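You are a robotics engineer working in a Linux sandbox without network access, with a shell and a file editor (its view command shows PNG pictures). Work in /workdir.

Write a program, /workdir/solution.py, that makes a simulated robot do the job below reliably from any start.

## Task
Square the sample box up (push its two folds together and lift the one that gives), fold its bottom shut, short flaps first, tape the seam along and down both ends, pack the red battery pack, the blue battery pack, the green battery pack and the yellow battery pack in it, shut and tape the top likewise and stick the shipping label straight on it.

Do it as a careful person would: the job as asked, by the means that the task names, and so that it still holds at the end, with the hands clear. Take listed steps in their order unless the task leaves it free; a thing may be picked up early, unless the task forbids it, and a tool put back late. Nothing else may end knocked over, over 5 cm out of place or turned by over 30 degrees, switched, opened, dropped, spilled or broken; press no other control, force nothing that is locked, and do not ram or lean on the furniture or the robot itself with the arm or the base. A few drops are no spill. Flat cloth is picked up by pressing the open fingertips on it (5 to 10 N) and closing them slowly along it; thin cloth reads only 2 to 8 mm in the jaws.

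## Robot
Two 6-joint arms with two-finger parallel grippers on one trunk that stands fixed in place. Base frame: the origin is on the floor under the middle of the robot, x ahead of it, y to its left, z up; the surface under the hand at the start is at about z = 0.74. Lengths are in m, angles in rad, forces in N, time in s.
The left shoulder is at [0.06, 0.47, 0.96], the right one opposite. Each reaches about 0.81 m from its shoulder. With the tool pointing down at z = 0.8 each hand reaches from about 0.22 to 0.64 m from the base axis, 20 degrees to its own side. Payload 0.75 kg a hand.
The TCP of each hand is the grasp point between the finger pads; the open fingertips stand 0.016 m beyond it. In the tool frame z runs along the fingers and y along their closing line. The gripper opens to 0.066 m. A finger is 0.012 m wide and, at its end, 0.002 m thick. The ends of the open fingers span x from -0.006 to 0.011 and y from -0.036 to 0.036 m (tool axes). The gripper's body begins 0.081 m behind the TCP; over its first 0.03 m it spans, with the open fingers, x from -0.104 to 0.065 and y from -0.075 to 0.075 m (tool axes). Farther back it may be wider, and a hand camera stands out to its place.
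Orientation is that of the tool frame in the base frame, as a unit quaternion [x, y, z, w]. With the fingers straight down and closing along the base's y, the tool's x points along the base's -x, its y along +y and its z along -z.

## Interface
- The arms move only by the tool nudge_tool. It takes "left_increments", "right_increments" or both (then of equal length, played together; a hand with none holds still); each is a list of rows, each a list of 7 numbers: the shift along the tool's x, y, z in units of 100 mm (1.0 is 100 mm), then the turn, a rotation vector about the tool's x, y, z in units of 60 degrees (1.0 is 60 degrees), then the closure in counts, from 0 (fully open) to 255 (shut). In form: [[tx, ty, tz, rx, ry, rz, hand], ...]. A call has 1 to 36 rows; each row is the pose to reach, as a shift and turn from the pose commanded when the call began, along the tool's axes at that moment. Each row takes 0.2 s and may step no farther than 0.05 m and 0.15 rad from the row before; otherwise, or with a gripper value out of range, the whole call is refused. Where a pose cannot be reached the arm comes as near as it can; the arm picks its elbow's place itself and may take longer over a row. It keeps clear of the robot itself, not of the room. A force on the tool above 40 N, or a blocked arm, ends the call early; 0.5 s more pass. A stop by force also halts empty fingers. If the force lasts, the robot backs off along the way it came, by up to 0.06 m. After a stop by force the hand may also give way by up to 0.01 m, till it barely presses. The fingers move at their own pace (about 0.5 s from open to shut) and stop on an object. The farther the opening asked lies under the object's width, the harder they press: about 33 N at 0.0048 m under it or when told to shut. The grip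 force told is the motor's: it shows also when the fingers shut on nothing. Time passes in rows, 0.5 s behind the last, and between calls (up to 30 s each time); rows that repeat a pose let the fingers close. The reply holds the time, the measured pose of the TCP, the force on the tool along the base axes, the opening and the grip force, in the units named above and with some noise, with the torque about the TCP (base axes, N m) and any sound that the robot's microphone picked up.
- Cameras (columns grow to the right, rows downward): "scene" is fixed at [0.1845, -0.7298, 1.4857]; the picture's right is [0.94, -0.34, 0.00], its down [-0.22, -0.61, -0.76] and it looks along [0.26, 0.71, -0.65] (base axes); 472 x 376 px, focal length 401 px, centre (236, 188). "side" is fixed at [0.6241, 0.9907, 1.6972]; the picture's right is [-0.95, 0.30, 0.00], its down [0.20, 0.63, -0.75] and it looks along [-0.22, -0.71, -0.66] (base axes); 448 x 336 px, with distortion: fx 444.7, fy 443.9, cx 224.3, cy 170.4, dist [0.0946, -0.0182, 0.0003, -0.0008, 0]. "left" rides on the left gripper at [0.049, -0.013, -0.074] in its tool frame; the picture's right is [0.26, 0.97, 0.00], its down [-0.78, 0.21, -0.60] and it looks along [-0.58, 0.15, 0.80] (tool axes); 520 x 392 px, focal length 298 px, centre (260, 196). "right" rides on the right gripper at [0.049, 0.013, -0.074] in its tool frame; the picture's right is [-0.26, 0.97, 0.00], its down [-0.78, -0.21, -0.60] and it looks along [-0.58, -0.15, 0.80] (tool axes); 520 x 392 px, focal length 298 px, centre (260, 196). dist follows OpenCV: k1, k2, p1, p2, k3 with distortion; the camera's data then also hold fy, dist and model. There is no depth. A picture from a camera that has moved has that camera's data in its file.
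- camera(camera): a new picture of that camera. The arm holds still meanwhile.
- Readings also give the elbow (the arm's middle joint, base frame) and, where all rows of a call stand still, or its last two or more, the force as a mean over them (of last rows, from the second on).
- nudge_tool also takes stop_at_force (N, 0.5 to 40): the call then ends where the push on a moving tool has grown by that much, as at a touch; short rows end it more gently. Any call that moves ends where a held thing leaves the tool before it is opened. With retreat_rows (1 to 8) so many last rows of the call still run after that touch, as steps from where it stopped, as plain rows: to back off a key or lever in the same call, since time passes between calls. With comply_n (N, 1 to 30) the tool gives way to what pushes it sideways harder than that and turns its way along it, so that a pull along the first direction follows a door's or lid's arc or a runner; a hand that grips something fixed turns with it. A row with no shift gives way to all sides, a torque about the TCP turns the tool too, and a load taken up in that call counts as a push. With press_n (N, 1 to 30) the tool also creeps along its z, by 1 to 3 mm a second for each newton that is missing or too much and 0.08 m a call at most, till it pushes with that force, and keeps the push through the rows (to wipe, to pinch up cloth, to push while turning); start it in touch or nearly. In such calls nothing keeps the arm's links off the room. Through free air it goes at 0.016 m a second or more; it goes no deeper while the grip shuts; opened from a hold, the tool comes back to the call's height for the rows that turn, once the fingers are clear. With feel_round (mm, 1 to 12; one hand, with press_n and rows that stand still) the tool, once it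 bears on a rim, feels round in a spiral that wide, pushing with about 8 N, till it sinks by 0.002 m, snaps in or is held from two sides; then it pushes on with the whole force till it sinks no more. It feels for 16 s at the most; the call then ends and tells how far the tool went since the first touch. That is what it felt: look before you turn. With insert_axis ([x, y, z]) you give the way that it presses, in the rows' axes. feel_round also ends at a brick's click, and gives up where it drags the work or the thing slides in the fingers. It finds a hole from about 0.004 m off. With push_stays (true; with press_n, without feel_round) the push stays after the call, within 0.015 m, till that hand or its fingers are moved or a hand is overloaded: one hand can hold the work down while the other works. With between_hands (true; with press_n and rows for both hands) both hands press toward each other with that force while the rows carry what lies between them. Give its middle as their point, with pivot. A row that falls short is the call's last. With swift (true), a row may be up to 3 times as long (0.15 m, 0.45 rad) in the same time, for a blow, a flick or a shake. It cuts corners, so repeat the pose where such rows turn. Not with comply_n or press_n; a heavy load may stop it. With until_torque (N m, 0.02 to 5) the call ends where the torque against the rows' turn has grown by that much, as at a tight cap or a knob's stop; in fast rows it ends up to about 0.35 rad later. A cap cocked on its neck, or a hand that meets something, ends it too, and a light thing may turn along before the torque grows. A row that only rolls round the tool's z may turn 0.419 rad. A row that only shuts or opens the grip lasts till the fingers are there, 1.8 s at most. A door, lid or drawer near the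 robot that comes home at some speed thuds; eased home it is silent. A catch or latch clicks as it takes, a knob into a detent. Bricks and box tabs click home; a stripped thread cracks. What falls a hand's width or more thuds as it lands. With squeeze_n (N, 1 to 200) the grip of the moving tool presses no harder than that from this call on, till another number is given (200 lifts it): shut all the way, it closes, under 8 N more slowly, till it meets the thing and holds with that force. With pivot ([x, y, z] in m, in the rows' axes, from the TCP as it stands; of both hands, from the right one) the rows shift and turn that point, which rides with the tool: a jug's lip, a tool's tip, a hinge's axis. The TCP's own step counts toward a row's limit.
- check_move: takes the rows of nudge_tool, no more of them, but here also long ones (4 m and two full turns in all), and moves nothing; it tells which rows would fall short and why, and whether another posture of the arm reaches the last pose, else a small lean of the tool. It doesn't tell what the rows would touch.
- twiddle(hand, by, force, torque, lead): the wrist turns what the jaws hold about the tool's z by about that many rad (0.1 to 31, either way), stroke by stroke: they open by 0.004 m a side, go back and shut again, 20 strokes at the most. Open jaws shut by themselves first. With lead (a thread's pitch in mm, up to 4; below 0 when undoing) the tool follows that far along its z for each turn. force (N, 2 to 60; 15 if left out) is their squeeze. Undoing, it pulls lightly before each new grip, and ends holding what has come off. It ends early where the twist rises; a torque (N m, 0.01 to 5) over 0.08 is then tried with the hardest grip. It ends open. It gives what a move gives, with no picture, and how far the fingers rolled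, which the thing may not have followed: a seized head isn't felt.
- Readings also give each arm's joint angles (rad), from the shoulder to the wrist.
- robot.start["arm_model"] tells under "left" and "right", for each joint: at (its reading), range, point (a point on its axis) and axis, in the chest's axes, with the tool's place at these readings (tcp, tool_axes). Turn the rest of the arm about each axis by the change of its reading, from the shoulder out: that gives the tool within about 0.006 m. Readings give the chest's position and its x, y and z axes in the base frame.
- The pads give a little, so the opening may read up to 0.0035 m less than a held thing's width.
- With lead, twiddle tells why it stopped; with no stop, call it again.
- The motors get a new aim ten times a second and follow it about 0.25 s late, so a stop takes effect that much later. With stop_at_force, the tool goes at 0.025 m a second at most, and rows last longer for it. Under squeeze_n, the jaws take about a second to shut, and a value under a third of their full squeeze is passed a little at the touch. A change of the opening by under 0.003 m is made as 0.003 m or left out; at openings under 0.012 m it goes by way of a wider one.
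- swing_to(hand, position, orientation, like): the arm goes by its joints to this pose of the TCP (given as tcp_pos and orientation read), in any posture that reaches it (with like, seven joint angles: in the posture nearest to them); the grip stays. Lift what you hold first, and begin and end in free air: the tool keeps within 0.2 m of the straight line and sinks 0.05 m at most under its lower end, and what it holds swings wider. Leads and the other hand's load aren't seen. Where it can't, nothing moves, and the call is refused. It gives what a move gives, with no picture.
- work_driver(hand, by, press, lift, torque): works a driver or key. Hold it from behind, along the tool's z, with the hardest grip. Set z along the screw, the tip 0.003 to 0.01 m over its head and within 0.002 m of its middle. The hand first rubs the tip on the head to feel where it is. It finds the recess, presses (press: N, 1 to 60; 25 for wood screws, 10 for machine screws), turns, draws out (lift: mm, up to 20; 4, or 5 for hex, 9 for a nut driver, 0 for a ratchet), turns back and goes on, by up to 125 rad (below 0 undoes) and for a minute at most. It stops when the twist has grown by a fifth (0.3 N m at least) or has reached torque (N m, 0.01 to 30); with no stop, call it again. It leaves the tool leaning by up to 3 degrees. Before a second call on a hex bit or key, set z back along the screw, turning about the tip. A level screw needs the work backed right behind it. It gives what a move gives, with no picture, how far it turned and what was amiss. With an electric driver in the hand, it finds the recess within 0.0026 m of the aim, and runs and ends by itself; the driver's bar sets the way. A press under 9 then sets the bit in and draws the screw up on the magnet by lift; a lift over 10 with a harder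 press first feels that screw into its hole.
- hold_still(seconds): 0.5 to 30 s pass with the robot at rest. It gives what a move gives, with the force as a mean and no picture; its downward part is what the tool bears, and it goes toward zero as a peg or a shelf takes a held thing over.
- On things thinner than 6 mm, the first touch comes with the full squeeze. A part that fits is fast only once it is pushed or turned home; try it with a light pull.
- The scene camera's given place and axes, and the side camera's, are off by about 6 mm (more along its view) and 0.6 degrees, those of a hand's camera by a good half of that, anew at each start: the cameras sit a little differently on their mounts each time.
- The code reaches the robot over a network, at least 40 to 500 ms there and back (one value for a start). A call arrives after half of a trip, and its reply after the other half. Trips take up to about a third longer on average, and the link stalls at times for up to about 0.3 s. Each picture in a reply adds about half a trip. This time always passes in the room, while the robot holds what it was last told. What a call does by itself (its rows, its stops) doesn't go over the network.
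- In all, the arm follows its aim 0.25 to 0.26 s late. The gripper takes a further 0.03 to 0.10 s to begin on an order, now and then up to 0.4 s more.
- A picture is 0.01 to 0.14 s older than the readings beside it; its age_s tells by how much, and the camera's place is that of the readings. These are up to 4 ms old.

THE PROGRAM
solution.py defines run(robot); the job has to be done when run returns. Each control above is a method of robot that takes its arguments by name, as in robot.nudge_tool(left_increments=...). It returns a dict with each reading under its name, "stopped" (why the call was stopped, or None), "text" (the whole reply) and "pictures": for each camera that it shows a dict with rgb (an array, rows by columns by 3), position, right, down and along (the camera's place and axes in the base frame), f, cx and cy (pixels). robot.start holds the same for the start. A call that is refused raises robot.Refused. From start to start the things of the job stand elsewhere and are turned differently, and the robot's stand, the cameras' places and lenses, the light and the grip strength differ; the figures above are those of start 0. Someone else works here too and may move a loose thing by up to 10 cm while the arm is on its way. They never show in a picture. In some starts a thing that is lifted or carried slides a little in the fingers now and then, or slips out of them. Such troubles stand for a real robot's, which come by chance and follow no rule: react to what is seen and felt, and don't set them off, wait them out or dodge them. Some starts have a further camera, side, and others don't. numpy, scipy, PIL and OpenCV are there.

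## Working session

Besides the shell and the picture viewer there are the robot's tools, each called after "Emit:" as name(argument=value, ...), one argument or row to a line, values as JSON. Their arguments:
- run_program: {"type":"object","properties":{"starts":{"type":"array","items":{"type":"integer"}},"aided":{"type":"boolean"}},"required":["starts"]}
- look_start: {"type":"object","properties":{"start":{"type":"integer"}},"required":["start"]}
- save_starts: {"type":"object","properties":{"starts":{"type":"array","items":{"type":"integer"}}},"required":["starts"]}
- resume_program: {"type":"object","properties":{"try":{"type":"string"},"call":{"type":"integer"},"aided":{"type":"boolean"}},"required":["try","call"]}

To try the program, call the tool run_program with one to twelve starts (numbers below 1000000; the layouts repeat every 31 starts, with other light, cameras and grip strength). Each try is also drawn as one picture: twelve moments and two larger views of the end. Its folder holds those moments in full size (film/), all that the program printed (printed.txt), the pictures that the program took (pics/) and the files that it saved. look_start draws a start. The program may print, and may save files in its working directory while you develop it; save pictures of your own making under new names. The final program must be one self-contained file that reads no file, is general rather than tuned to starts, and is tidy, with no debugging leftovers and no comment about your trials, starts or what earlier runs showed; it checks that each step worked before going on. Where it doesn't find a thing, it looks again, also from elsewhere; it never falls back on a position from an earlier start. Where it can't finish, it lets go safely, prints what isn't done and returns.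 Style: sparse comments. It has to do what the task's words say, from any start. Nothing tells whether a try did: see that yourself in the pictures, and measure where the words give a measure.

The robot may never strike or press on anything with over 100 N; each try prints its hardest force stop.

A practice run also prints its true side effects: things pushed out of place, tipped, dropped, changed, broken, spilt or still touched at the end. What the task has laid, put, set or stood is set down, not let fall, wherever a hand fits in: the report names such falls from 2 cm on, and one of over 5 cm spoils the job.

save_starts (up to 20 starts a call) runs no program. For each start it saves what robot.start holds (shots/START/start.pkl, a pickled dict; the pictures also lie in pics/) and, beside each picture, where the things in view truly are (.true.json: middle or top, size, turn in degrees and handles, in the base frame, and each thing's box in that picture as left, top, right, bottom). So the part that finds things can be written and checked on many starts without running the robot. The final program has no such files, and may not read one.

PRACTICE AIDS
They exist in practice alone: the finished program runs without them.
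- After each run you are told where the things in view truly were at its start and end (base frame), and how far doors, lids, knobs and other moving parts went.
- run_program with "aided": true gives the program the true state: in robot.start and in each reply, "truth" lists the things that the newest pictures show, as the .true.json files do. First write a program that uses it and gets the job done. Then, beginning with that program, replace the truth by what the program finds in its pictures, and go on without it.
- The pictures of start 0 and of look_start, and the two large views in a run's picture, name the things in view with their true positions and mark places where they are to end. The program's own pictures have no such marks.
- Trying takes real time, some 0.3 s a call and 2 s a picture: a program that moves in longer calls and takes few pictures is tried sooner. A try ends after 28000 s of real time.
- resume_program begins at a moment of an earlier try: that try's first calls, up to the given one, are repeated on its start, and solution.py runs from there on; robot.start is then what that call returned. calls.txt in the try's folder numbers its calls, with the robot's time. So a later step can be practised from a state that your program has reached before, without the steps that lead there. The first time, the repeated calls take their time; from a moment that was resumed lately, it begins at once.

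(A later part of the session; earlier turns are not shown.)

```bash
cd /workdir && cat src/kin.py src/rig.py
```

```text
import numpy as np
import cv2
from scipy.optimize import least_squares
from scipy.spatial.transform import Rotation as Rot

HANDS = ('left', 'right')
TABLE = 0.74
X, Y, Z = np.eye(3)
rad = np.radians


def unit(v):
    v = np.asarray(v, float)
    return v / np.linalg.norm(v)


def turn(axis, angle):
    return cv2.Rodrigues(np.asarray(axis, float) * angle)[0]


def rotvec(R):
    return Rot.from_matrix(R).as_rotvec()


def pose(p, R=None):
    T = np.eye(4)
    T[:3, 3] = p
    if R is not None:
        T[:3, :3] = R
    return T


def inv(T):
    return pose(-T[:3, :3].T @ T[:3, 3], T[:3, :3].T)


def apply(T, p):
    return np.asarray(p, float) @ T[:3, :3].T + T[:3, 3]


def frame(z, y):
    z = unit(z)
    y = unit(np.asarray(y, float) - z * np.dot(y, z))
    return np.column_stack([np.cross(y, z), y, z])


def blend(A, B, t):
    w = rotvec(A[:3, :3].T @ B[:3, :3])
    return pose(A[:3, 3] * (1 - t) + B[:3, 3] * t, A[:3, :3] @ turn(w, t))


def gap(A, B):
    return np.linalg.norm(A[:3, 3] - B[:3, 3]), np.linalg.norm(rotvec(A[:3, :3].T @ B[:3, :3]))


def wrap(a, period=2 * np.pi):
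    return (a + period / 2) % period - period / 2


class Chain:
    """Kinematics of one arm: waist, shoulder, elbow and a spherical wrist."""
    UPPER, CRANK, FORE, HAND = 0.30594, 0.1974, 0.30, 0.1998
    LOW = np.array([-3.054, -1.815, 0.035, -3.054, -1.832, -3.054])
    HIGH = np.array([3.054, 1.2217, 3.106, 3.054, 2.199, 3.054])

    def __init__(self, hand):
        self.sign = -1.0 if hand == 'left' else 1.0
        self.base = np.array([0.06, -0.47 * self.sign, 0.96])

    def links(self, q):
        s = self.sign
        R1 = turn(Z, s * q[0])
        elbow = self.base + R1 @ turn(Y, q[1] + self.CRANK) @ Z * self.UPPER
        R3 = R1 @ turn(Y, q[1] + q[2])
        wrist = elbow + R3[:, 2] * self.FORE
        R4 = R3 @ turn(Z, s * q[3])
        R6 = R4 @ turn(Y, q[4]) @ turn(Z, s * q[5])
        T = pose(wrist + R6[:, 2] * self.HAND, R6)
        points = np.array([self.base, self.base, elbow, wrist, wrist, wrist])
        axes = np.array([s * Z, R1[:, 1], R1[:, 1], s * R3[:, 2], R4[:, 1], s * R6[:, 2]])
        return T, points, axes

    def fk(self, q):
        return self.links(q)[0]

    def jacobian(self, q):
        T, points, axes = self.links(q)
        return np.vstack([np.cross(axes, T[:3, 3] - points).T, axes.T])

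    def solutions(self, T):
        s = self.sign
        w = T[:3, 3] - T[:3, 2] * self.HAND - self.base
        d = np.linalg.norm(w)
        if d > self.UPPER + self.FORE - 1e-4 or d < 0.05:
            return []
        a = np.arccos((d * d + self.UPPER ** 2 - self.FORE ** 2) / (2 * d * self.UPPER))
        b = np.arccos((d * d + self.FORE ** 2 - self.UPPER ** 2) / (2 * d * self.FORE))
        yaw, lean = np.arctan2(w[1], w[0]), np.arctan2(np.hypot(w[0], w[1]), w[2])
        q1 = lean - a - self.CRANK
        M = (turn(Z, yaw) @ turn(Y, lean + b)).T @ T[:3, :3]
        bend = np.arccos(np.clip(M[2, 2], -1, 1))
        return [np.array([s * yaw, q1, lean + b - q1, s * np.arctan2(k * M[1, 2], k * M[0, 2]), k * bend,
                          s * np.arctan2(k * M[2, 1], -k * M[2, 0])]) for k in (1, -1)]

    def ik(self, T, near):
        found = [np.r_[q[:3], near[3:] + wrap(q[3:] - near[3:])] for q in self.solutions(T)]
        return min(found, key=lambda q: np.abs(q - near).sum()) if found else None

    def margin(self, q):
        if q is None:
            return -1.0
        return min((q - self.LOW).min(), (self.HIGH - q).min(), q[2] - self.CRANK - 0.12)


class Arm(Chain):
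    """An arm with its calibration: joint offsets, base error and the camera's place on the hand."""
    STIFFNESS = np.array([72.0, 330, 220, 60, 65, 15])
    SAG = np.array([0, 0.0235, 0.025, 0.094, 0.07, 0])
    DRAG = np.array([0.0045, 0.0018, 0.006, 0.003, 0.0025, 0.005])
    LOADED_DRAG = np.array([0, 0.015, 0.007, 0.02, 0, 0])

    def __init__(self, hand):
        super().__init__(hand)
        self.offsets, self.mount, self.eye = np.zeros(6), np.eye(4), np.eye(4)
        self.point, self.load, self.centre = 0.016 * Z, 0.0, np.zeros(3)

    def tool(self, q):
        return self.mount @ self.fk(q + self.offsets)

    def reach(self, T, near):
        q = self.ik(inv(self.mount) @ T, near + self.offsets)
        return None if q is None else q - self.offsets

    def lead(self, q, lean, force):
        T, points, axes = self.links(q)
        masses = ((0.6, points[2], 2), (0.4, points[3], 3), (1.0, apply(T, -0.11 * Z), 6))
        weight = sum(m * np.cross(axes, p - points)[:, 2] * (np.arange(6) < n) for m, p, n in masses)
        torque = np.cross(axes, apply(T, self.point) - points) @ force + np.cross(axes, apply(T, self.centre) - points)[:, 2] * self.load
        return weight * self.SAG + lean * (self.DRAG + np.abs(weight) * self.LOADED_DRAG) + torque / self.STIFFNESS


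class Trouble(Exception):
    pass


class Stopped(Trouble):
    pass


class Rig:
    """Both arms, commanded in calibrated base coordinates, with a force that the fingertips are to exert."""

    def __init__(self, robot):
        self.robot = robot
        self.arm = {h: Arm(h) for h in HANDS}
        self.q, self.now, self.width = {}, {}, {}
        self.take(robot.start)
        self.sent, self.goal, self.trim, self.lean, self.push = {}, {}, {}, {}, {}
        self.grip = {h: 0 for h in HANDS}
        for h in HANDS:
            self.restart(h, self.q[h])

    def restart(self, h, q):
        self.sent[h], self.goal[h] = np.array(q, float), np.array(q, float)
        self.trim[h], self.lean[h], self.push[h] = np.zeros(6), np.zeros(6), np.zeros(3)

    def take(self, reply):
        self.last = reply
        for h, arm in self.arm.items():
            rough = np.delete(reply[h + '_joint angles'], 2)
            q = arm.ik(pose(reply[h + '_tcp_pos'], Rot.from_quat(reply[h + '_orientation']).as_matrix()), rough)
            self.q[h] = q if q is not None and np.abs(q - rough).max() < 0.01 else rough
            self.now[h] = arm.tool(self.q[h])
            self.width[h] = reply[h + '_width']

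    def aim(self, h):
        return self.arm[h].tool(self.goal[h])

    def force(self, h):
        return np.array(self.last[h + '_wrist_force'])

    def swing(self, h, q):
        T = self.arm[h].fk(q)
        self.take(self.robot.swing_to(hand=h, position=T[:3, 3].tolist(), like=np.insert(q, 2, 0).tolist(),
                                      orientation=Rot.from_matrix(T[:3, :3]).as_quat().tolist()))
        self.restart(h, q)

    def play(self, tracks, grips=None, pushes=None, **options):
        """Runs joint tracks of equal length, leading each joint by what its load and friction take."""
        count = len(next(iter(tracks.values())))
        for first in range(0, count, 36):
            rows = {}
            for h, track in tracks.items():
                arm = self.arm[h]
                back = inv(arm.fk(self.sent[h]))
                rows[h + '_increments'] = []
                for k in range(first, min(count, first + 36)):
                    self.lean[h] = np.clip(self.lean[h] + (track[k] - self.goal[h]) / 0.006, -1, 1)
                    self.goal[h] = track[k]
                    if pushes and h in pushes:
                        self.push[h] = pushes[h][k]
                    if grips and h in grips:
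                        self.grip[h] = grips[h][k] if np.ndim(grips[h]) else grips[h]
                    self.sent[h] = track[k] + self.trim[h] + arm.lead(track[k], self.lean[h], self.push[h])
                    D = back @ arm.fk(self.sent[h])
                    rows[h + '_increments'].append(np.r_[D[:3, 3] * 10, rotvec(D[:3, :3]) * 3 / np.pi, self.grip[h]].tolist())
            self.take(self.robot.nudge_tool(**rows, **options))
            if self.last['stopped']:
                for h in HANDS:
                    self.restart(h, self.q[h])
                raise Stopped(self.last['stopped'])
        return True

    def track(self, h, poses):
        q, out = self.goal[h], []
        for T in poses:
            q = self.arm[h].reach(T, q)
            if self.arm[h].margin(q) < 0:
                raise Trouble('the %s hand cannot reach %s %s' % (h, T[:3, 3].round(3), q))
            out.append(q)
        return out

    def follow(self, paths, step=0.02, swing=0.08, rest=0, grips=None, **options):
        """Moves through lists of stations, each a pose or a (pose, force); the lists of both hands are passed in step."""
        legs = {}
        for h, P in paths.items():
            legs[h] = [(self.aim(h), self.push[h])]
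            for S in P if isinstance(P, list) else [P]:
                legs[h].append((S[0], np.asarray(S[1], float)) if isinstance(S, tuple) else (S, np.zeros(3)))
        poses, pushes = {h: [] for h in legs}, {h: [] for h in legs}
        for k in range(1, len(next(iter(legs.values())))):
            sizes = [(*gap(P[k - 1][0], P[k][0]), np.linalg.norm(P[k][1] - P[k - 1][1])) for P in legs.values()]
            n = max(1, int(np.ceil((np.array(sizes) / [step, swing, 3.0]).max() - 1e-6)))
            for h, P in legs.items():
                for t in np.arange(1, n + 1) / n:
                    poses[h].append(blend(P[k - 1][0], P[k][0], t))
                    pushes[h].append(P[k - 1][1] * (1 - t) + P[k][1] * t)
        return self.play({h: self.track(h, P + P[-1:] * rest) for h, P in poses.items()}, grips,
                         {h: F + F[-1:] * rest for h, F in pushes.items()}, **options)

    def sweep(self, goals, grips=None):
        """Moves along straight lines in joint space."""
        goals = {h: q if np.ndim(q) == 1 else self.track(h, [q])[0] for h, q in goals.items()}
        for n in range(1, 200):
            tracks = {h: [self.goal[h] + (q - self.goal[h]) * k / n for k in range(n + 1)] for h, q in goals.items()}
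            poses = {h: [self.arm[h].fk(q) for q in Q] for h, Q in tracks.items()}
            if all((np.array(gap(a, b)) < [0.028, 0.1]).all() for P in poses.values() for a, b in zip(P, P[1:])):
                for h in goals:
                    self.trim[h] = self.trim[h] * 0.5
                return self.play({h: Q[1:] for h, Q in tracks.items()}, grips)

    def settle(self, *hands, tries=3, near=0.0012):
        """Trims the command until the readings agree with the goal."""
        for _ in range(tries):
            off = [h for h in hands if (np.array(gap(self.now[h], self.aim(h))) > [near, near * 10]).any()]
            if not off:
                break
            for h in off:
                self.trim[h] = np.clip(self.trim[h] + 0.8 * (self.goal[h] - self.q[h]), -0.08, 0.08)
            self.play({h: [self.goal[h]] for h in off})

    def jaws(self, h, count, **options):
        return self.play({h: [self.goal[h]] * 2}, {h: count}, **options)
```

```bash
cd /workdir && cat src/dev.py src/box.py src/e22.py
```

```text
import pickle, time, traceback
np.set_printoptions(suppress=True, linewidth=200, precision=4)
LOG = []; STATE = {}
import copy
class Spy:
    def __init__(self, robot):
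        self.r = robot; self.start = robot.start; self.Refused = robot.Refused; self.n = 0; self.truth = robot.start.get('truth'); self.rig=None
    def __getattr__(self, name):
        def call(**k):
            g=self.rig
            if g is not None and name=='camera': STATE[self.n]=copy.deepcopy((g.sent,g.goal,g.trim,g.lean,g.grip,g.push))
            r = getattr(self.r, name)(**k); self.n += 1
            if r.get('truth'): self.truth = r['truth']
            g=self.rig
            LOG.append(dict(n=self.n, call=name, args=k, reply={a:b for a,b in r.items() if a!='text'}, **({} if g is None else dict(q={h:g.q[h].copy() for h in HANDS}, goal={h:g.goal[h].copy() for h in HANDS}, sent={h:g.sent[h].copy() for h in HANDS}))))
            if name!='camera':
                extra=[l for l in r['text'].split('\n') if not l.startswith(('time','left','right','chest','stops so far'))]
                if extra: print('   [%d]'%self.n, ' | '.join(extra)[:300])
            return r
        return call
def thing(spy, name):
    return next((t for t in spy.truth if t['name'] == name), None)
def angles(spy):
    return ' '.join('%s=%.0f' % (''.join(w[0] for w in t['name'].split()[2:]), t['now']) for t in sorted(spy.truth,key=lambda t:t['name']) if 'now' in t)
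def brief(spy, name):
    t=thing(spy,name)
    return None if t is None else (t.get('centre',t.get('top')),t.get('yaw'),t.get('tilt'))
def state(g, tag, hands=HANDS):
    print('[%d] %s' % (g.robot.n, tag), *['%s p=%s e=%s/%.1f F=%s w=%.4f' % (h[0].upper(), g.now[h][:3,3].round(3), ((g.now[h][:3,3]-g.aim(h)[:3,3])*1000).round(1), np.degrees(gap(g.now[h],g.aim(h))[1]), g.force(h), g.width[h]) for h in hands])
def snap(g, *cams, tag=''):
    for c in cams:
        r=g.robot.camera(camera=c)
        cv2.imwrite('s%03d_%s_%s.png'%(g.robot.n,tag,c), r['pictures'][c]['rgb'][...,::-1])
    print('[%d] %s'%(g.robot.n,tag), angles(g.robot), 'box',brief(g.robot,'sample box'),'gun',brief(g.robot,'red tape gun'))
def setup(robot, cal):
    spy=Spy(robot); g=Rig(spy); spy.rig=g
    for h,(o,B,E) in pickle.load(open('/workdir/cal_%s.pkl'%cal,'rb')).items():
        g.arm[h].offsets,g.arm[h].mount,g.arm[h].eye=o,B,E
    g.take(robot.start)
    return g
def mark(g,name):
    pickle.dump((g.sent,g.goal,g.trim,g.lean,g.grip,g.push),open('mark_%s.pkl'%name,'wb')); print('MARK',name,g.robot.n)
def restore(g,path,n):
    g.sent,g.goal,g.trim,g.lean,g.grip,g.push=pickle.load(open('/workdir/runs/'+path,'rb')); g.robot.n=n
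def run(robot):
    try: main(robot)
    except Exception: traceback.print_exc()
    finally: pickle.dump(LOG, open('log.pkl', 'wb')); pickle.dump(STATE, open('state.pkl', 'wb'))
def tip(p, z, y, at=(0,0,0.016)):
    R=frame(z,y); return pose(np.array(p)-R@np.array(at),R)
def home(g):
    for h,p in (('left',[0.3,0.35,1.05]),('right',[0.3,-0.40,1.05])):
        g.swing(h,g.arm[h].reach(pose(p,frame(-Z,Y)),np.array([0,0,1.5,0,1.5,0])))
def tilt(d,deg): return unit(d)*np.sin(rad(deg))-Z*np.cos(rad(deg))
def viewpose(g,h,eye,at,down):
    return pose(eye,frame(np.array(at,float)-eye,down))@inv(g.arm[h].eye)
def touch(g,h,d=0.02,limit=3.0):
    T=g.aim(h); f0=g.force(h)[2]
    for k in range(1,int(d/0.002)+1):
        g.follow({h:pose(T[:3,3]-Z*0.002*k,T[:3,:3])})
        if g.force(h)[2]-f0>limit: break
    state(g,'touched',[h])
def things(g,name): return [t for t in g.robot.truth if t['name']==name]
def dirof(deg): return np.array([np.cos(rad(deg)),np.sin(rad(deg)),0])
def natural(d): return d if d[1]>0 else -d
def boxpose(g):
    t=thing(g.robot,'sample box inside'); a=rad(t['yaw']); s=np.array([np.cos(a),np.sin(a),0]); u=np.cross(Z,s)
    c=np.array(t['top'])+0.04*u; c[2]=TABLE
    return c,s,u
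def best(g,h,Ts):
    arm=g.arm[h]; c=[]
    for T in Ts:
        for q in arm.solutions(inv(arm.mount)@T):
            q=q-arm.offsets
            if arm.margin(q)>0.05: c.append((np.abs(q-g.goal[h])@[1,1,1,1.5,1,0.5]-2*min(arm.margin(q),0.5)+1.5*abs(q[3]),q))
    if not c: raise Trouble('no posture %s %s'%(h,Ts[0][:3,3]))
    return min(c,key=lambda e:e[0])[1]
FLIP=pose([0,0,0],turn(Z,np.pi))
def up(T,d): return pose(T[:3,3]+Z*d,T[:3,:3])
def shift(T,v): return pose(T[:3,3]+v,T[:3,:3])
def resume(robot,run,n,cal=0):
    g=setup(robot,cal); L=pickle.load(open('/workdir/runs/%s/state.pkl'%run,'rb'))
    k=max(i for i in L if i<=n); g.sent,g.goal,g.trim,g.lean,g.grip,g.push=L[k]; g.robot.n=n
    return g
def boxframe(g):
    """x along the long wall from the left fold, y from the front wall to the back wall, z toward the top."""
    T={t['name'][11:]:t for t in g.robot.truth if t['name'].startswith('sample box ')}
    P=[];Q=[]
    loc={'left wall':(-.1118,0,0),'right wall':(.1118,0,0),'back wall':(0,.0768,0)}
    for k,v in loc.items():
        if k in T: P.append(v); Q.append(T[k]['centre'])
    t=thing(g.robot,'sample box')
    if t: P.append((0,-.0768,0)); Q.append(t['centre'])
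    for e,sg in (('top',1),('bottom',-1)):
        for k,v in (('left',(-.1118,0,.0418)),('right',(.1118,0,.0418)),('front',(0,-.0768,.0455)),('back',(0,.0768,.0455))):
            if k+' '+e+' flap' in T: P.append(np.array(v)*[1,1,sg]); Q.append(T[k+' '+e+' flap']['pivot'])
    P=np.array(P)*[1,1,-1]; Q=np.array(Q)
    R=Rot.align_vectors(Q-Q.mean(0),P-P.mean(0))[0].as_matrix(); p=Q.mean(0)-R@P.mean(0)
    res=np.abs(P@R.T+p-Q).max()
    print('box',p.round(4),'x',R[:,0].round(2),'bottom',R[:,2].round(2),'res %.4f n=%d'%(res,len(P)))
    return pose(p,R)
def tumble(g,B,n,half,goal,lift,alpha=40,squeeze=7):
    """n: the level direction from the box to the left hand. The box tips away from the robot."""
    u=np.cross(n,Z); d=unit(u-Z); c=B[:3,3]
    G={h:tip(c+k*n*half,-k*n*np.cos(rad(alpha))+d*np.sin(rad(alpha)),-k*np.cross(d,n),(0.003,0,0.016)) for h,k in zip(HANDS,(1,-1))}
    K=dict(zip(HANDS,(1,-1)))
    Q={h:best(g,h,[shift(G[h],K[h]*n*0.04+Z*0.1),shift(G[h],K[h]*n*0.04+Z*0.1)@FLIP]) for h in HANDS}
    g.sweep(Q,{h:0 for h in HANDS}); print(Q)
    for h in HANDS:
        R=g.aim(h)[:3,:3]; side=np.sign(R[:,0]@-n*K[h]); print(h,'camera inward' if side>0 else 'mount inward')
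        G[h]=tip(c+K[h]*n*half,R[:,2],R[:,1],(0.009 if side>0 else -0.003,0,0.016))
    g.follow({h:shift(G[h],K[h]*n*0.012) for h in HANDS}); g.settle(*HANDS,near=0.002)
    g.follow({h:[G[h],(G[h],-K[h]*n*squeeze)] for h in HANDS},step=0.005); state(g,'squeezed')
    def at(p,a): 
        M=pose(p,turn(n,a))@pose(-c)
        return {h:(M@G[h],-K[h]*n*squeeze) for h in HANDS}
    hi=np.r_[c[:2],lift]; hi2=np.r_[goal[:2],lift]
    S=[at(hi,0)]+[at(hi+(hi2-hi)*t,t*np.pi/2) for t in np.arange(1,7)/6]+[at(goal+Z*0.012,np.pi/2)]
    g.follow({h:[s[h] for s in S] for h in HANDS},step=0.012,swing=0.07); g.settle(*HANDS,tries=1); state(g,'turned'); snap(g,'side',tag='turned')
    E=at(goal,np.pi/2); g.follow(E,step=0.004); state(g,'down')
    g.follow({h:[E[h][0],shift(E[h][0],K[h]*n*0.015),shift(E[h][0],K[h]*n*0.05+Z*0.1)] for h in HANDS},step=0.012)
def level(B):
    a=B[:3,0]*[1,1,0]
    return unit(a)
def fold_short(g,B,rim,amax=150,hold=0,start=0):
    a=level(B); a=a if a[1]<0 else -a; top=np.r_[B[:2,3],rim-0.0037]
    def P(k,ang):
        r=np.interp(ang,[60,130],[0.055,0.042]); t=np.interp(ang,[95,145],[20,4])
        e=k*a; n=e*np.cos(rad(ang))+Z*np.sin(rad(ang)); p=top+e*0.1118+(Z*np.cos(rad(ang))-e*np.sin(rad(ang)))*r+n*0.003
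        return tip(p,tilt(-e,t),-a,(0.003,0,0.016)), -n*0.16/r
    K={'left':-1,'right':1}
    g.sweep({h:shift(P(K[h],start)[0],K[h]*a*0.03+Z*0.06) for h in HANDS},{h:255 for h in HANDS})
    g.follow({h:shift(P(K[h],start)[0],K[h]*a*0.01) for h in HANDS}); g.settle(*HANDS,near=0.002)
    g.follow({h:[P(K[h],x) for x in np.linspace(start+5,amax,14)] for h in HANDS},step=0.008,rest=2); state(g,'short'); print(angles(g.robot))
    if hold: g.take(g.robot.hold_still(seconds=hold)); print(angles(g.robot))
    g.follow({h:[P(K[h],125)[0],P(K[h],100)[0],up(P(K[h],90)[0],0.13)] for h in HANDS},step=0.01)
def yaw(g,h,B,rim,goal,ang):
    b=np.cross(Z,level(B)); b=b if b[0]>0 else -b
    p=np.r_[B[:2,3],rim+0.05]-b*0.0768
    T=tip(p,-Z,b); g.sweep({h:best(g,h,[up(T,0.07)])},{h:110}); g.follow({h:up(T,0.04)}); g.settle(h); g.follow({h:T},step=0.01); g.jaws(h,255); state(g,'pinch',[h])
    c=np.r_[B[:2,3],0]
    S=[pose(c+(np.r_[goal,0]-c)*t+Z*0.002,turn(Z,ang*t))@pose(-c)@T for t in np.linspace(0,1,9)]
    g.follow({h:S},step=0.008,swing=0.06); g.settle(h,tries=1); state(g,'yawed',[h]); g.jaws(h,110); g.follow({h:up(S[-1],0.08)})
def flap_point(top,b,k,ang,r):
    """b: level direction to the left flap; k=1 left, -1 right."""
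    e=k*b; n=e*np.cos(rad(ang))+Z*np.sin(rad(ang))
    return top+e*0.0768+(Z*np.cos(rad(ang))-e*np.sin(rad(ang)))*r+n*0.002,-n
def fold_long(g,B,rim):
    a=level(B); a=a if a[0]>0 else -a; b=np.cross(Z,a); top=np.r_[B[:2,3],rim]
    def P(k,ang):
        p,n=flap_point(top,b,k,ang,0.055); return tip(p,tilt(-k*b,30),b,(0.003,0,0.016)),n*4.5*min(1,ang/50+0.2)
    K={'left':1,'right':-1}
    g.sweep({h:shift(P(K[h],0)[0],K[h]*b*0.03+Z*0.06) for h in HANDS},{h:255 for h in HANDS})
    g.follow({h:shift(P(K[h],0)[0],K[h]*b*0.01) for h in HANDS}); g.settle(*HANDS,near=0.002)
    for x in (15,30,45,60):
        g.follow({h:[P(K[h],x-7),P(K[h],x)] for h in HANDS},step=0.008); state(g,'long'); print(angles(g.robot))
    return P,K
def straddle(top,a,d,z,t=40):
    b=np.cross(Z,a)
    return tip(top+a*d+Z*z,tilt(a,t),b,(-0.003,0,0.016))
def gunpose(g):
    t=thing(g.robot,'red tape gun'); return pose(np.r_[t['centre'][:2],TABLE],turn(Z,rad(t['yaw'])))
def gunerr(g,G):
    t=thing(g.robot,'red tape gun')
    if t is None: print('gun unseen'); return
    c=apply(inv(G),t['centre'])-[0,0,0.029]; hd=apply(inv(G),t['handles'][0])-[-0.094,-0.0175,0.029]
    print('  gun err centre',(c*1000).round(),'handle',(hd*1000).round(),'in-plane %.1f out %.1f'%(np.degrees((c-hd)[1]/0.094),np.degrees((c-hd)[2]/0.094)),'tq',g.last.get('right_wrist_torque'),'w',g.width['right'])
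ROLLER=np.array([0.1425,-0.0505,0.029])
def inhand(g,H):
    t=thing(g.robot,'red tape gun'); Ti=inv(g.now['right'])
    Q=apply(Ti,[t['centre'],t['handles'][0]]); P=apply(H,[[0,0,0.029],[-0.094,-0.0175,0.029]])
    dp,dq=P[0]-P[1],Q[0]-Q[1]; ang=np.arctan2(dq[0],dq[2])-np.arctan2(dp[0],dp[2]); R=turn(Y,wrap(ang))
    M=pose((Q.mean(0)-R@P.mean(0))*[1,0,1],R); print('  inhand turn %.1f shift'%np.degrees(wrap(ang)),((Q-P)*1000).round().tolist())
    return M@H
def gunat(top,a,d,z,psi):
    b=np.cross(Z,a); R=turn(b,rad(psi))@np.column_stack([a,Z,-b])
    return pose(top+a*d+Z*z-R@ROLLER,R)
def tapeinfo(g): print('  ',[ {k:v for k,v in t.items()} for t in g.robot.truth if 'tape' in t['name'] and 'gun' not in t['name'] and 'spare' not in t['name']])
def look(g,h,eye,at,tag,downs=None):
    eye=np.array(eye,float); d=unit(np.array(at)-eye); Ts=[]
    for r in (0,30,-30,60,-60,90,-90,180):
        right=turn(d,rad(r))@unit(np.cross(d,Z)); Ts.append(pose(eye,np.column_stack([right,np.cross(d,right),d]))@inv(g.arm[h].eye))
    g.sweep({h:best(g,h,Ts)},{h:0}); snap(g,h,tag=tag)
def gunsetup(g,run):
    H,top,a=pickle.load(open('/workdir/runs/%s_start0/tape.pkl'%run,'rb')); arm=g.arm['right']
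    arm.centre=apply(H,[0.02,0,0.025]); arm.load=4.0; arm.point=apply(H,ROLLER); return H,top,a
def takegun(g,t=28,x=-0.030,z=0.005):
    h='right'; arm=g.arm[h]; back=pose([0,0,-0.06])
    for k in range(3):
        G=gunpose(g); L=tip([x,-0.017,z],tilt(X,t),Y,(0.003,0,0.016)); T=G@L; H=inv(L)
        if k==0: g.sweep({h:best(g,h,[up(T@back,0.08)])},{h:60})
        g.follow({h:T@back}); g.settle(h); g.follow({h:T},step=0.01); g.settle(h); g.jaws(h,255); state(g,'gun',[h])
        arm.centre=apply(H,[0.02,0,0.025]); arm.load=4.0
        g.follow({h:up(T,0.05)},step=0.008,rest=3); snap(g,'right',tag='lifted'); H2=inhand(g,H)
        if gap(H,H2)[0]<0.009: break
        g.follow({h:G@inv(H2)},step=0.008); arm.load=0; g.jaws(h,60); g.follow({h:g.aim(h)@back}); snap(g,'right',tag='put')
    arm.point=apply(H2,ROLLER); return H2,T
def beside(top,a,d,z,y=0.056,t=40):
    b=np.cross(Z,a)
    return tip(top+a*d+b*y+Z*z,tilt(-b,t),-a,(0.003,0,0.016))
def tapepass(g,H,top,a,F=6,end=0.058):
    h='right'; b=np.cross(Z,a); W=0.1136; r=0.012
    P=lambda d,z,psi,fa=0,fz=0: (gunat(top,a,d,z,psi)@inv(H),a*fa+Z*fz)
    def rep(tag):
        p=apply(g.now[h]@H,ROLLER)-top; print(' ',g.robot.n,tag,(np.array([p@a,p@b,p[2]])*1000).round(1),g.force(h),g.last['right_wrist_torque'],g.width[h])
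    g.follow({h:[P(W+r,-0.04,85),P(W+r,-0.04,85,-F)]},step=0.004,rest=2); rep('press')
    g.follow({h:P(W+r,-0.008,85,-F,1)},step=0.003); rep('up')
    g.follow({h:[P(W+r,-0.004,85,-2.5)]+[P(W-0.002+(r+0.002)*np.cos(t),-0.002+(r+0.002)*np.sin(t),85,-fa,-fz) for t,fa,fz in ((0.3,2,1),(0.7,2,3),(1.1,1.5,5),(1.57,1,F))]},step=0.003); rep('over')
    g.follow({h:P(0.055,r,85,-1,-F)},step=0.005); rep('top')
    S=g.aim('left'); g.follow({'left':[up(S,0.005),shift(S,Z*0.04-a*0.02)]},step=0.01)
    g.sweep({'left':best(g,'left',[beside(top,a,-0.01,0.04,0.09),beside(top,a,-0.01,0.04,0.09)@FLIP])})
    R=g.aim('left')[:3,:3]; Lp=lambda z: tip(top+b*0.056+Z*z,R[:,2],R[:,1],(0.003,0,0.016))
    g.follow({'left':Lp(0.02)}); g.settle('left',tries=1,near=0.002); g.follow({'left':[Lp(0.002),(Lp(0.002),-12*Z)]},step=0.006); state(g,'beside',['left']); snap(g,'side',tag='beside')
    g.follow({h:P(-0.03,r,60,-1,-F)},step=0.006); rep('top')
    g.follow({h:P(-0.106,r,38,-1,-F)},step=0.006); rep('top')
    g.follow({h:[P(-W+0.002-(r+0.002)*np.cos(t),-0.002+(r+0.002)*np.sin(t),35,fa,-fz) for t,fa,fz in ((1.57,0,F),(1.1,1,5),(0.7,2,3),(0.3,2,2))]+[P(-W-r,-0.007,35,3,-1),P(-W-r,-0.009,35,F,-1)]},step=0.003); rep('over')
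    g.follow({h:P(-W-r,-end,32,F,-1)},step=0.004); rep('down'); snap(g,'side','scene',tag='down')
    return P,rep
def main(robot):
    g=resume(robot,'027_start0',301); h='right'; H,top,a=gunsetup(g,'027'); W=0.1256
    P,rep=tapepass(g,H,top,a); inhand(g,H)
    for psi in (40,48,56,64):
        g.follow({h:P(-W-(psi-32)*0.0003,-0.058,psi,2)},step=0.004); rep('tilt %d'%psi)
    for k in range(1,5):
        g.follow({h:P(-W-0.01-0.008*k,-0.058+0.03*k,64)},step=0.008); rep('away')
    g.follow({h:shift(P(-0.1,0.1,50)[0],-Y*0.25)})
    g.follow({'left':[up(g.aim('left'),0.01),shift(g.aim('left'),[0,0.15,0.15])]}); snap(g,'side','scene',tag='done')
    look(g,'left',[0.62,0.13,1.02],[0.515,-0.05,0.88],'farwall')
```

View /workdir/start0/pics/000_scene.png

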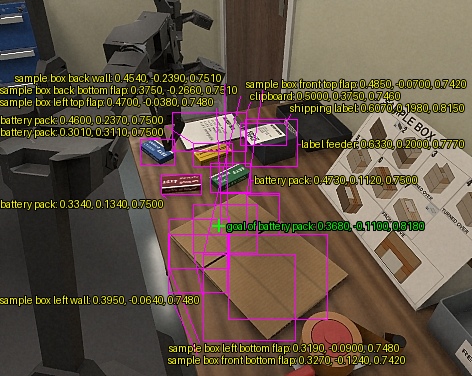

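```bash
cd /workdir && cat src/e10.py src/e6.py && cat src/e19.py src/e20.py src/e21.py && cat t7.py | head -60; ls runs/028_start0
```

```text
def drag(g,h,p,d0,q,d1):
    y0=natural(d0); y1=natural(d1)
    g.sweep({h:tip(p+Z*0.07,-Z,y0)},{h:0}); g.follow({h:tip(p+Z*0.02,-Z,y0)}); g.settle(h)
    g.follow({h:[tip(p+Z*0.012,-Z,y0),(tip(p+Z*0.012,-Z,y0),-7*Z)]},step=0.005); state(g,'press',[h])
    F=-7*Z+3*unit(q-p)
    g.follow({h:[(tip(p+Z*0.012,-Z,y0),F),(tip(q+Z*0.012,-Z,y1),F)]},step=0.01); state(g,'drag',[h])
    g.follow({h:[tip(q+Z*0.012,-Z,y1),tip(q+Z*0.1,-Z,y1)]})
def main(robot):
    g=setup(robot,0); g.robot.n=98; home(g); snap(g,'side',tag='ready')
    c,s,u=boxpose(g)
    drag(g,'right',c+s*0.075,s,np.array([0.42,-0.04-0.075,0.74]),-Y)
    g.sweep({'right':tip([0.4,-0.35,0.95],-Z,Y)}); snap(g,'side',tag='dragged')
    c,s,u=boxpose(g); print(c)
    def L(d,z): return tip(c+s*(d-0.11)+Z*z,tilt(s,35),-s,(0.003,-0.001,0.016))
    def fold(th): return c+s*(0.11+0.15*np.cos(rad(th)))+Z*(0.0036+0.15*np.sin(rad(th)))
    def R(p,t=20): return tip(p,tilt(-s,t),-s,(0.003,-0.033,0.016))
    def diag(th): return unit(c-0.11*s+Z*0.0036-fold(th))
    p0=fold(2)-Z*0.0005
    g.sweep({'left':L(-0.005,0.08),'right':R(p0+s*0.01+Z*0.07)},{'left':255,'right':0})
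    g.follow({'left':L(-0.005,0.008),'right':R(p0+s*0.01+Z*0.004)},step=0.01); g.settle(*HANDS)
    g.follow({'left':[L(-0.005,0),(L(-0.005,0),-4*Z)],'right':[R(p0+s*0.006)]*2},step=0.004); g.settle('right'); state(g,'down')
    c=c-s*0.004; p0=p0-s*0.004
    g.follow({'left':[(L(-0.001,0),-4*Z),(L(-0.001,0),-4*Z+12*s)],'right':[R(p0),(R(p0),-15*s)]},step=0.004); state(g,'push'); print(angles(g.robot))
    snap(g,'left','right',tag='poke')
    for th,F in ((6,15),(12,14),(25,8)):
        g.follow({'left':(L(-0.001,0),-4*Z+(F-3)*s),'right':(R(fold(th)),F*diag(th))},step=0.004); state(g,'lift',['right']); print(angles(g.robot),brief(g.robot,'sample box'))
    if thing(g.robot,'sample box left wall')['now']<8: return
    g.follow({'left':[(L(-0.001,0),-4*Z)]*4,'right':[(R(fold(th)),4*diag(th)) for th in (40,55,70,80)]},step=0.01); state(g,'up'); snap(g,'side','scene',tag='80')
    def top(th,lift=0): return tip(fold(th)-s*0.063+Z*(0.0036+lift),tilt(-s,7),-s,(0.003,0.033,0.016))
    g.follow({'right':[(top(82),-2*s),(top(82),-s-5*Z)]},step=0.005); state(g,'top',['right']); snap(g,'right',tag='top')
    g.follow({'left':[L(-0.002,0.002),L(-0.05,0.05),L(-0.13,0.2)]}); snap(g,'side',tag='free')
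    for th,F in ((95,5),(110,3),(125,1),(140,0)):
        g.follow({'right':[(top(th-7),-F*Z-s),(top(th),-F*Z)]},step=0.01); state(g,'over',['right']); print(angles(g.robot),brief(g.robot,'sample box'))
    snap(g,'side','scene',tag='140')
    g.follow({'right':[top(125,0.002),top(110,0.005),top(100,0.015),top(100,0.08)]},step=0.008)
    g.sweep({'right':tip([0.4,-0.35,1.0],-Z,Y)}); snap(g,'side','scene',tag='rest')
def carry(g,h,a,ya,b,yb):
    A=tip(a,-Z,dirof(ya+90)); g.sweep({h:best(g,h,[up(A,0.1),up(A,0.1)@FLIP])},{h:0})
    R=g.aim(h)[:3,:3]; A=pose(A[:3,3],R)
    g.follow({h:up(A,0.03)}); g.settle(h); g.follow({h:A},step=0.01); g.jaws(h,255); state(g,'grip',[h])
    B=pose(np.array(b)+Z*0.016,turn(Z,rad(wrap(yb-ya,180)))@R)
    g.follow({h:[up(A,0.07),up(B,0.05),up(B,0.01)]}); g.settle(h); state(g,'held',[h]); g.follow({h:B},step=0.005); g.jaws(h,0); g.follow({h:up(B,0.08)})
def feel(g,h,p,z,y):
    T=tip(np.array(p)+Z*0.008,z,y,(0.004,0,0.016)); g.sweep({h:best(g,h,[up(T,0.06)])},{h:255}); g.follow({h:T}); g.settle(h)
    out=[]
    for k in range(1,8):
        g.follow({h:up(T,-0.002*k)}); out.append('%.1f/%.0f'%((apply(g.now[h],[0.004,0,0.016])[2]-p[2])*1000,g.force(h)[2]))
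        if g.force(h)[2]>9: break
    print('feel',h,z.round(2),y.round(1),*out); g.follow({h:up(T,0.06)})
def main(robot):
    g=setup(robot,0); c,s,u=boxpose(g); home(g)
    carry(g,'left',[0.334,0.134,0.745],167,[0.301,0.311,0.765],-67)
    carry(g,'left',[0.473,0.112,0.745],18,[0.46,0.237,0.765],10)
    for z,y in ((-Z,Y),(tilt(-Y,35),Y),(tilt(X,35),Y)): feel(g,'left',[0.38,0.1,0.74],z,y)
    g.sweep({'left':tip([0.35,0.3,0.95],-Z,Y)})
    p=c+s*0.075; q=np.array([0.41,-0.055,0.74])
    g.sweep({'right':tip(p+Z*0.06,-Z,-s)}); g.follow({'right':tip(p+Z*0.02,-Z,-s)}); g.settle('right')
    g.follow({'right':tip(p+Z*0.008,-Z,-s)},step=0.005); state(g,'press',['right'])
    g.follow({'right':tip(q+Z*0.008,-Z,Y)},step=0.01); state(g,'drag',['right'])
    g.follow({'right':tip(q+Z*0.08,-Z,Y)})
    for z,y in ((-Z,Y),(tilt(Y,35),Y),(tilt(X,35),Y)): feel(g,'right',[0.33,-0.29,0.74],z,y)
    g.sweep({'right':tip([0.35,-0.3,0.95],-Z,Y)})
    snap(g,'side','scene',tag='ready'); mark(g,'ready')
def main(robot):
    g=resume(robot,'022_start0',319); h='right'; H,top,a=gunsetup(g,'022')
    P=lambda d,z,psi: gunat(top,a,d,z,psi)@inv(H)
    g.follow({h:[P(0.16,0.02,80),shift(P(0.15,0.04,60),-Y*0.15)]})
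    for y,psi,F in ((-0.20,45,3),(-0.26,45,8),(-0.32,85,3),(-0.38,85,12)):
        Q=lambda d,z,p=psi: gunat(np.array([0.5,y,TABLE]),X,d,z+0.012,p)@inv(H)
        g.follow({h:[Q(0.03,0.08),Q(0.03,0.012)]}); g.settle(h,tries=2); f0=g.force(h); t0=np.array(g.last['right_wrist_torque'])
        g.follow({h:[Q(0.03,0),(Q(0.03,0),-F*Z)]},step=0.004,rest=1); print('--',psi,F,g.force(h)-f0,g.last['right_wrist_torque']-t0)
        for d in (0.0,-0.04):
            g.follow({h:(Q(d,0),-F*Z-X*1)},step=0.005); print(d,g.force(h)-f0,g.last['right_wrist_torque']-t0,(apply(g.now[h]@H,ROLLER)-[0.5,y,TABLE+0.012])*1000,g.width[h])
        for z in (0.03,0.06,0.09,0.12,0.15):
            g.follow({h:Q(-0.04,z)},step=0.015)
        print('lifted',g.robot.n)
    g.follow({h:gunat(np.array([0.5,-0.5,TABLE]),X,0,0.25,45)@inv(H)}); snap(g,'scene','side',tag='strips'); inhand(g,H)
def main(robot):
    g=setup(robot,0); h='right'; snap(g,'side','scene',tag='a'); c,s,u=boxpose(g)
    g.follow({'right':tip([0.35,-0.4,1.0],-Z,Y)})
    L=lambda z: tip(c-s*0.07+Z*z,tilt(-Y,35),Y,(0.003,0,0.016))
    g.sweep({'left':L(0.08)},{'left':255}); g.follow({'left':[L(0.01),(L(0.008),-12*Z)]},step=0.008)
    H,T=takegun(g); g.follow({h:up(T,0.15)})
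    pickle.dump((H,c,u),open('tape.pkl','wb'))
    g.follow({h:gunat(c+s*0.2,u,0.1,0.12,30)@inv(H)}); snap(g,'side',tag='ready'); H=inhand(g,H)
    for y,d0,psi,F in ((0.23,0.09,20,1),(0.23,-0.02,20,3),(0.17,0.09,45,1),(0.17,-0.02,45,3.5),(0.11,0.09,85,2),(0.11,-0.02,85,7)):
        Q=lambda d,z,p=psi: gunat(c+s*y+Z*(0.0072+0.0053*y/0.26),u,d0+d,z+0.012,p)@inv(H)
        g.follow({h:[Q(0,0.08),Q(0,0.012)]}); g.settle(h,tries=2); f0=g.force(h); t0=np.array(g.last['right_wrist_torque'])
        g.follow({h:[Q(0,0),(Q(0,0),-F*Z)]},step=0.004,rest=1); print('--',psi,F,g.force(h)-f0,g.last['right_wrist_torque']-t0)
        g.follow({h:(Q(-0.06,0),-F*Z-u*1)},step=0.005); print(g.force(h)-f0,g.last['right_wrist_torque']-t0,g.width[h])
        for z in (0.03,0.06,0.09,0.12,0.15):
            g.follow({h:Q(-0.06,z)},step=0.015)
        print('lifted',g.robot.n); snap(g,'side',tag='t'); H=inhand(g,H)
    g.follow({h:gunat(np.array([0.5,-0.5,TABLE]),X,0,0.25,45)@inv(H)}); snap(g,'scene','side',tag='strips'); inhand(g,H)
def main(robot):
    g=resume(robot,'020_start0',280); h='right'; snap(g,'side','right',tag='a'); rim=TABLE+0.166
    B=boxframe(g); a=level(B); a=a if a[0]>0 else -a; b=np.cross(Z,a); top=np.r_[B[:2,3],rim+0.0018]
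    H,T=takegun(g); g.follow({h:up(T,0.2)})
    P=lambda d,z,psi: gunat(top,a,d,z,psi)@inv(H)
    W=0.1136; r=0.012
    g.follow({h:[shift(P(0.15,0.04,45),-b*0.2),P(0.16,0.02,80),P(W+r+0.015,-0.04,85)]}); snap(g,'side',tag='before'); H=inhand(g,H)
    pickle.dump((H,top,a),open('tape.pkl','wb'))
    g.follow({h:P(W+r+0.012,-0.04,85)}); g.settle(h); snap(g,'side',tag='before')
    def rep(tag):
        p=apply(g.now[h]@H,ROLLER)-top; print(' ',g.robot.n,tag,(np.array([p@a,p@b,p[2]])*1000).round(1),g.force(h),g.last['right_wrist_torque'],g.width[h])
    rep('free'); F=6
    g.follow({h:[P(W+r,-0.04,85),(P(W+r,-0.04,85),-F*a)]},step=0.004,rest=2); rep('press')
    for z in (-0.025,-0.01,0.0):
        g.follow({h:(P(W+r,z,85),-F*a+Z*2)},step=0.002); rep('up')
    g.follow({h:[(P(W+r*np.cos(t),r*np.sin(t),85),-F*(a*np.cos(t)+Z*np.sin(t))+2*(Z*np.cos(t)-a*np.sin(t))) for t in (0.3,0.6,0.9,1.2,1.57)]},step=0.002); rep('over')
    for d in (0.09,0.06):
        g.follow({h:(P(d,r,85),-F*Z-2*a)},step=0.003); rep('top')
    snap(g,'side','scene',tag='top'); inhand(g,H)
    for z in (0.03,0.045,0.06,0.075,0.09,0.11): g.follow({h:P(0.06,z,85)},step=0.005)
    snap(g,'side','scene',tag='lifted')
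exec(open('t6.py').read().split("if __name__")[0])
def ev(c,hd,rim,tau,pn=42):
    a=np.array([np.cos(rad(hd)),np.sin(rad(hd)),0]); top=np.r_[c,rim]; L=tip([-0.03,-0.017,0.007],tilt(X,tau),Y,(0.003,0,0.016))
    far=max(np.linalg.norm(T[:3,3]-T[:3,2]*0.2-C.base) for T in (gunat(top,a,0.126,0,80)@L,gunat(top,a,0.14,-0.04,80)@L))
    Q=[C.solutions(gunat(top,a,-0.126,z,pn)@L)[0] for z in (0.012,-0.02,-0.055)]
    return far,max(q[3]%(2*np.pi) for q in Q),min(q[4] for q in Q),max(q[2] for q in Q)
for tau in (20,28):
  for hd in (0,8,15,22):
    for c in ((0.38,-0.08),(0.40,-0.08),(0.38,-0.14),(0.41,-0.14),(0.43,-0.18)):
        r=[ev(c,hd,rim,tau) for rim in (0.908,0.837)]
        if r[0][0]<0.6: print(tau,hd,c,*['far %.3f q4 %.2f q5 %.2f q3 %.2f |'%x for x in r])
calls.txt
film
film.png
log.pkl
pics
printed.txt
s311_beside_side.png
s316_down_side.png
s317_down_scene.png
solution.py
state.pkl
```

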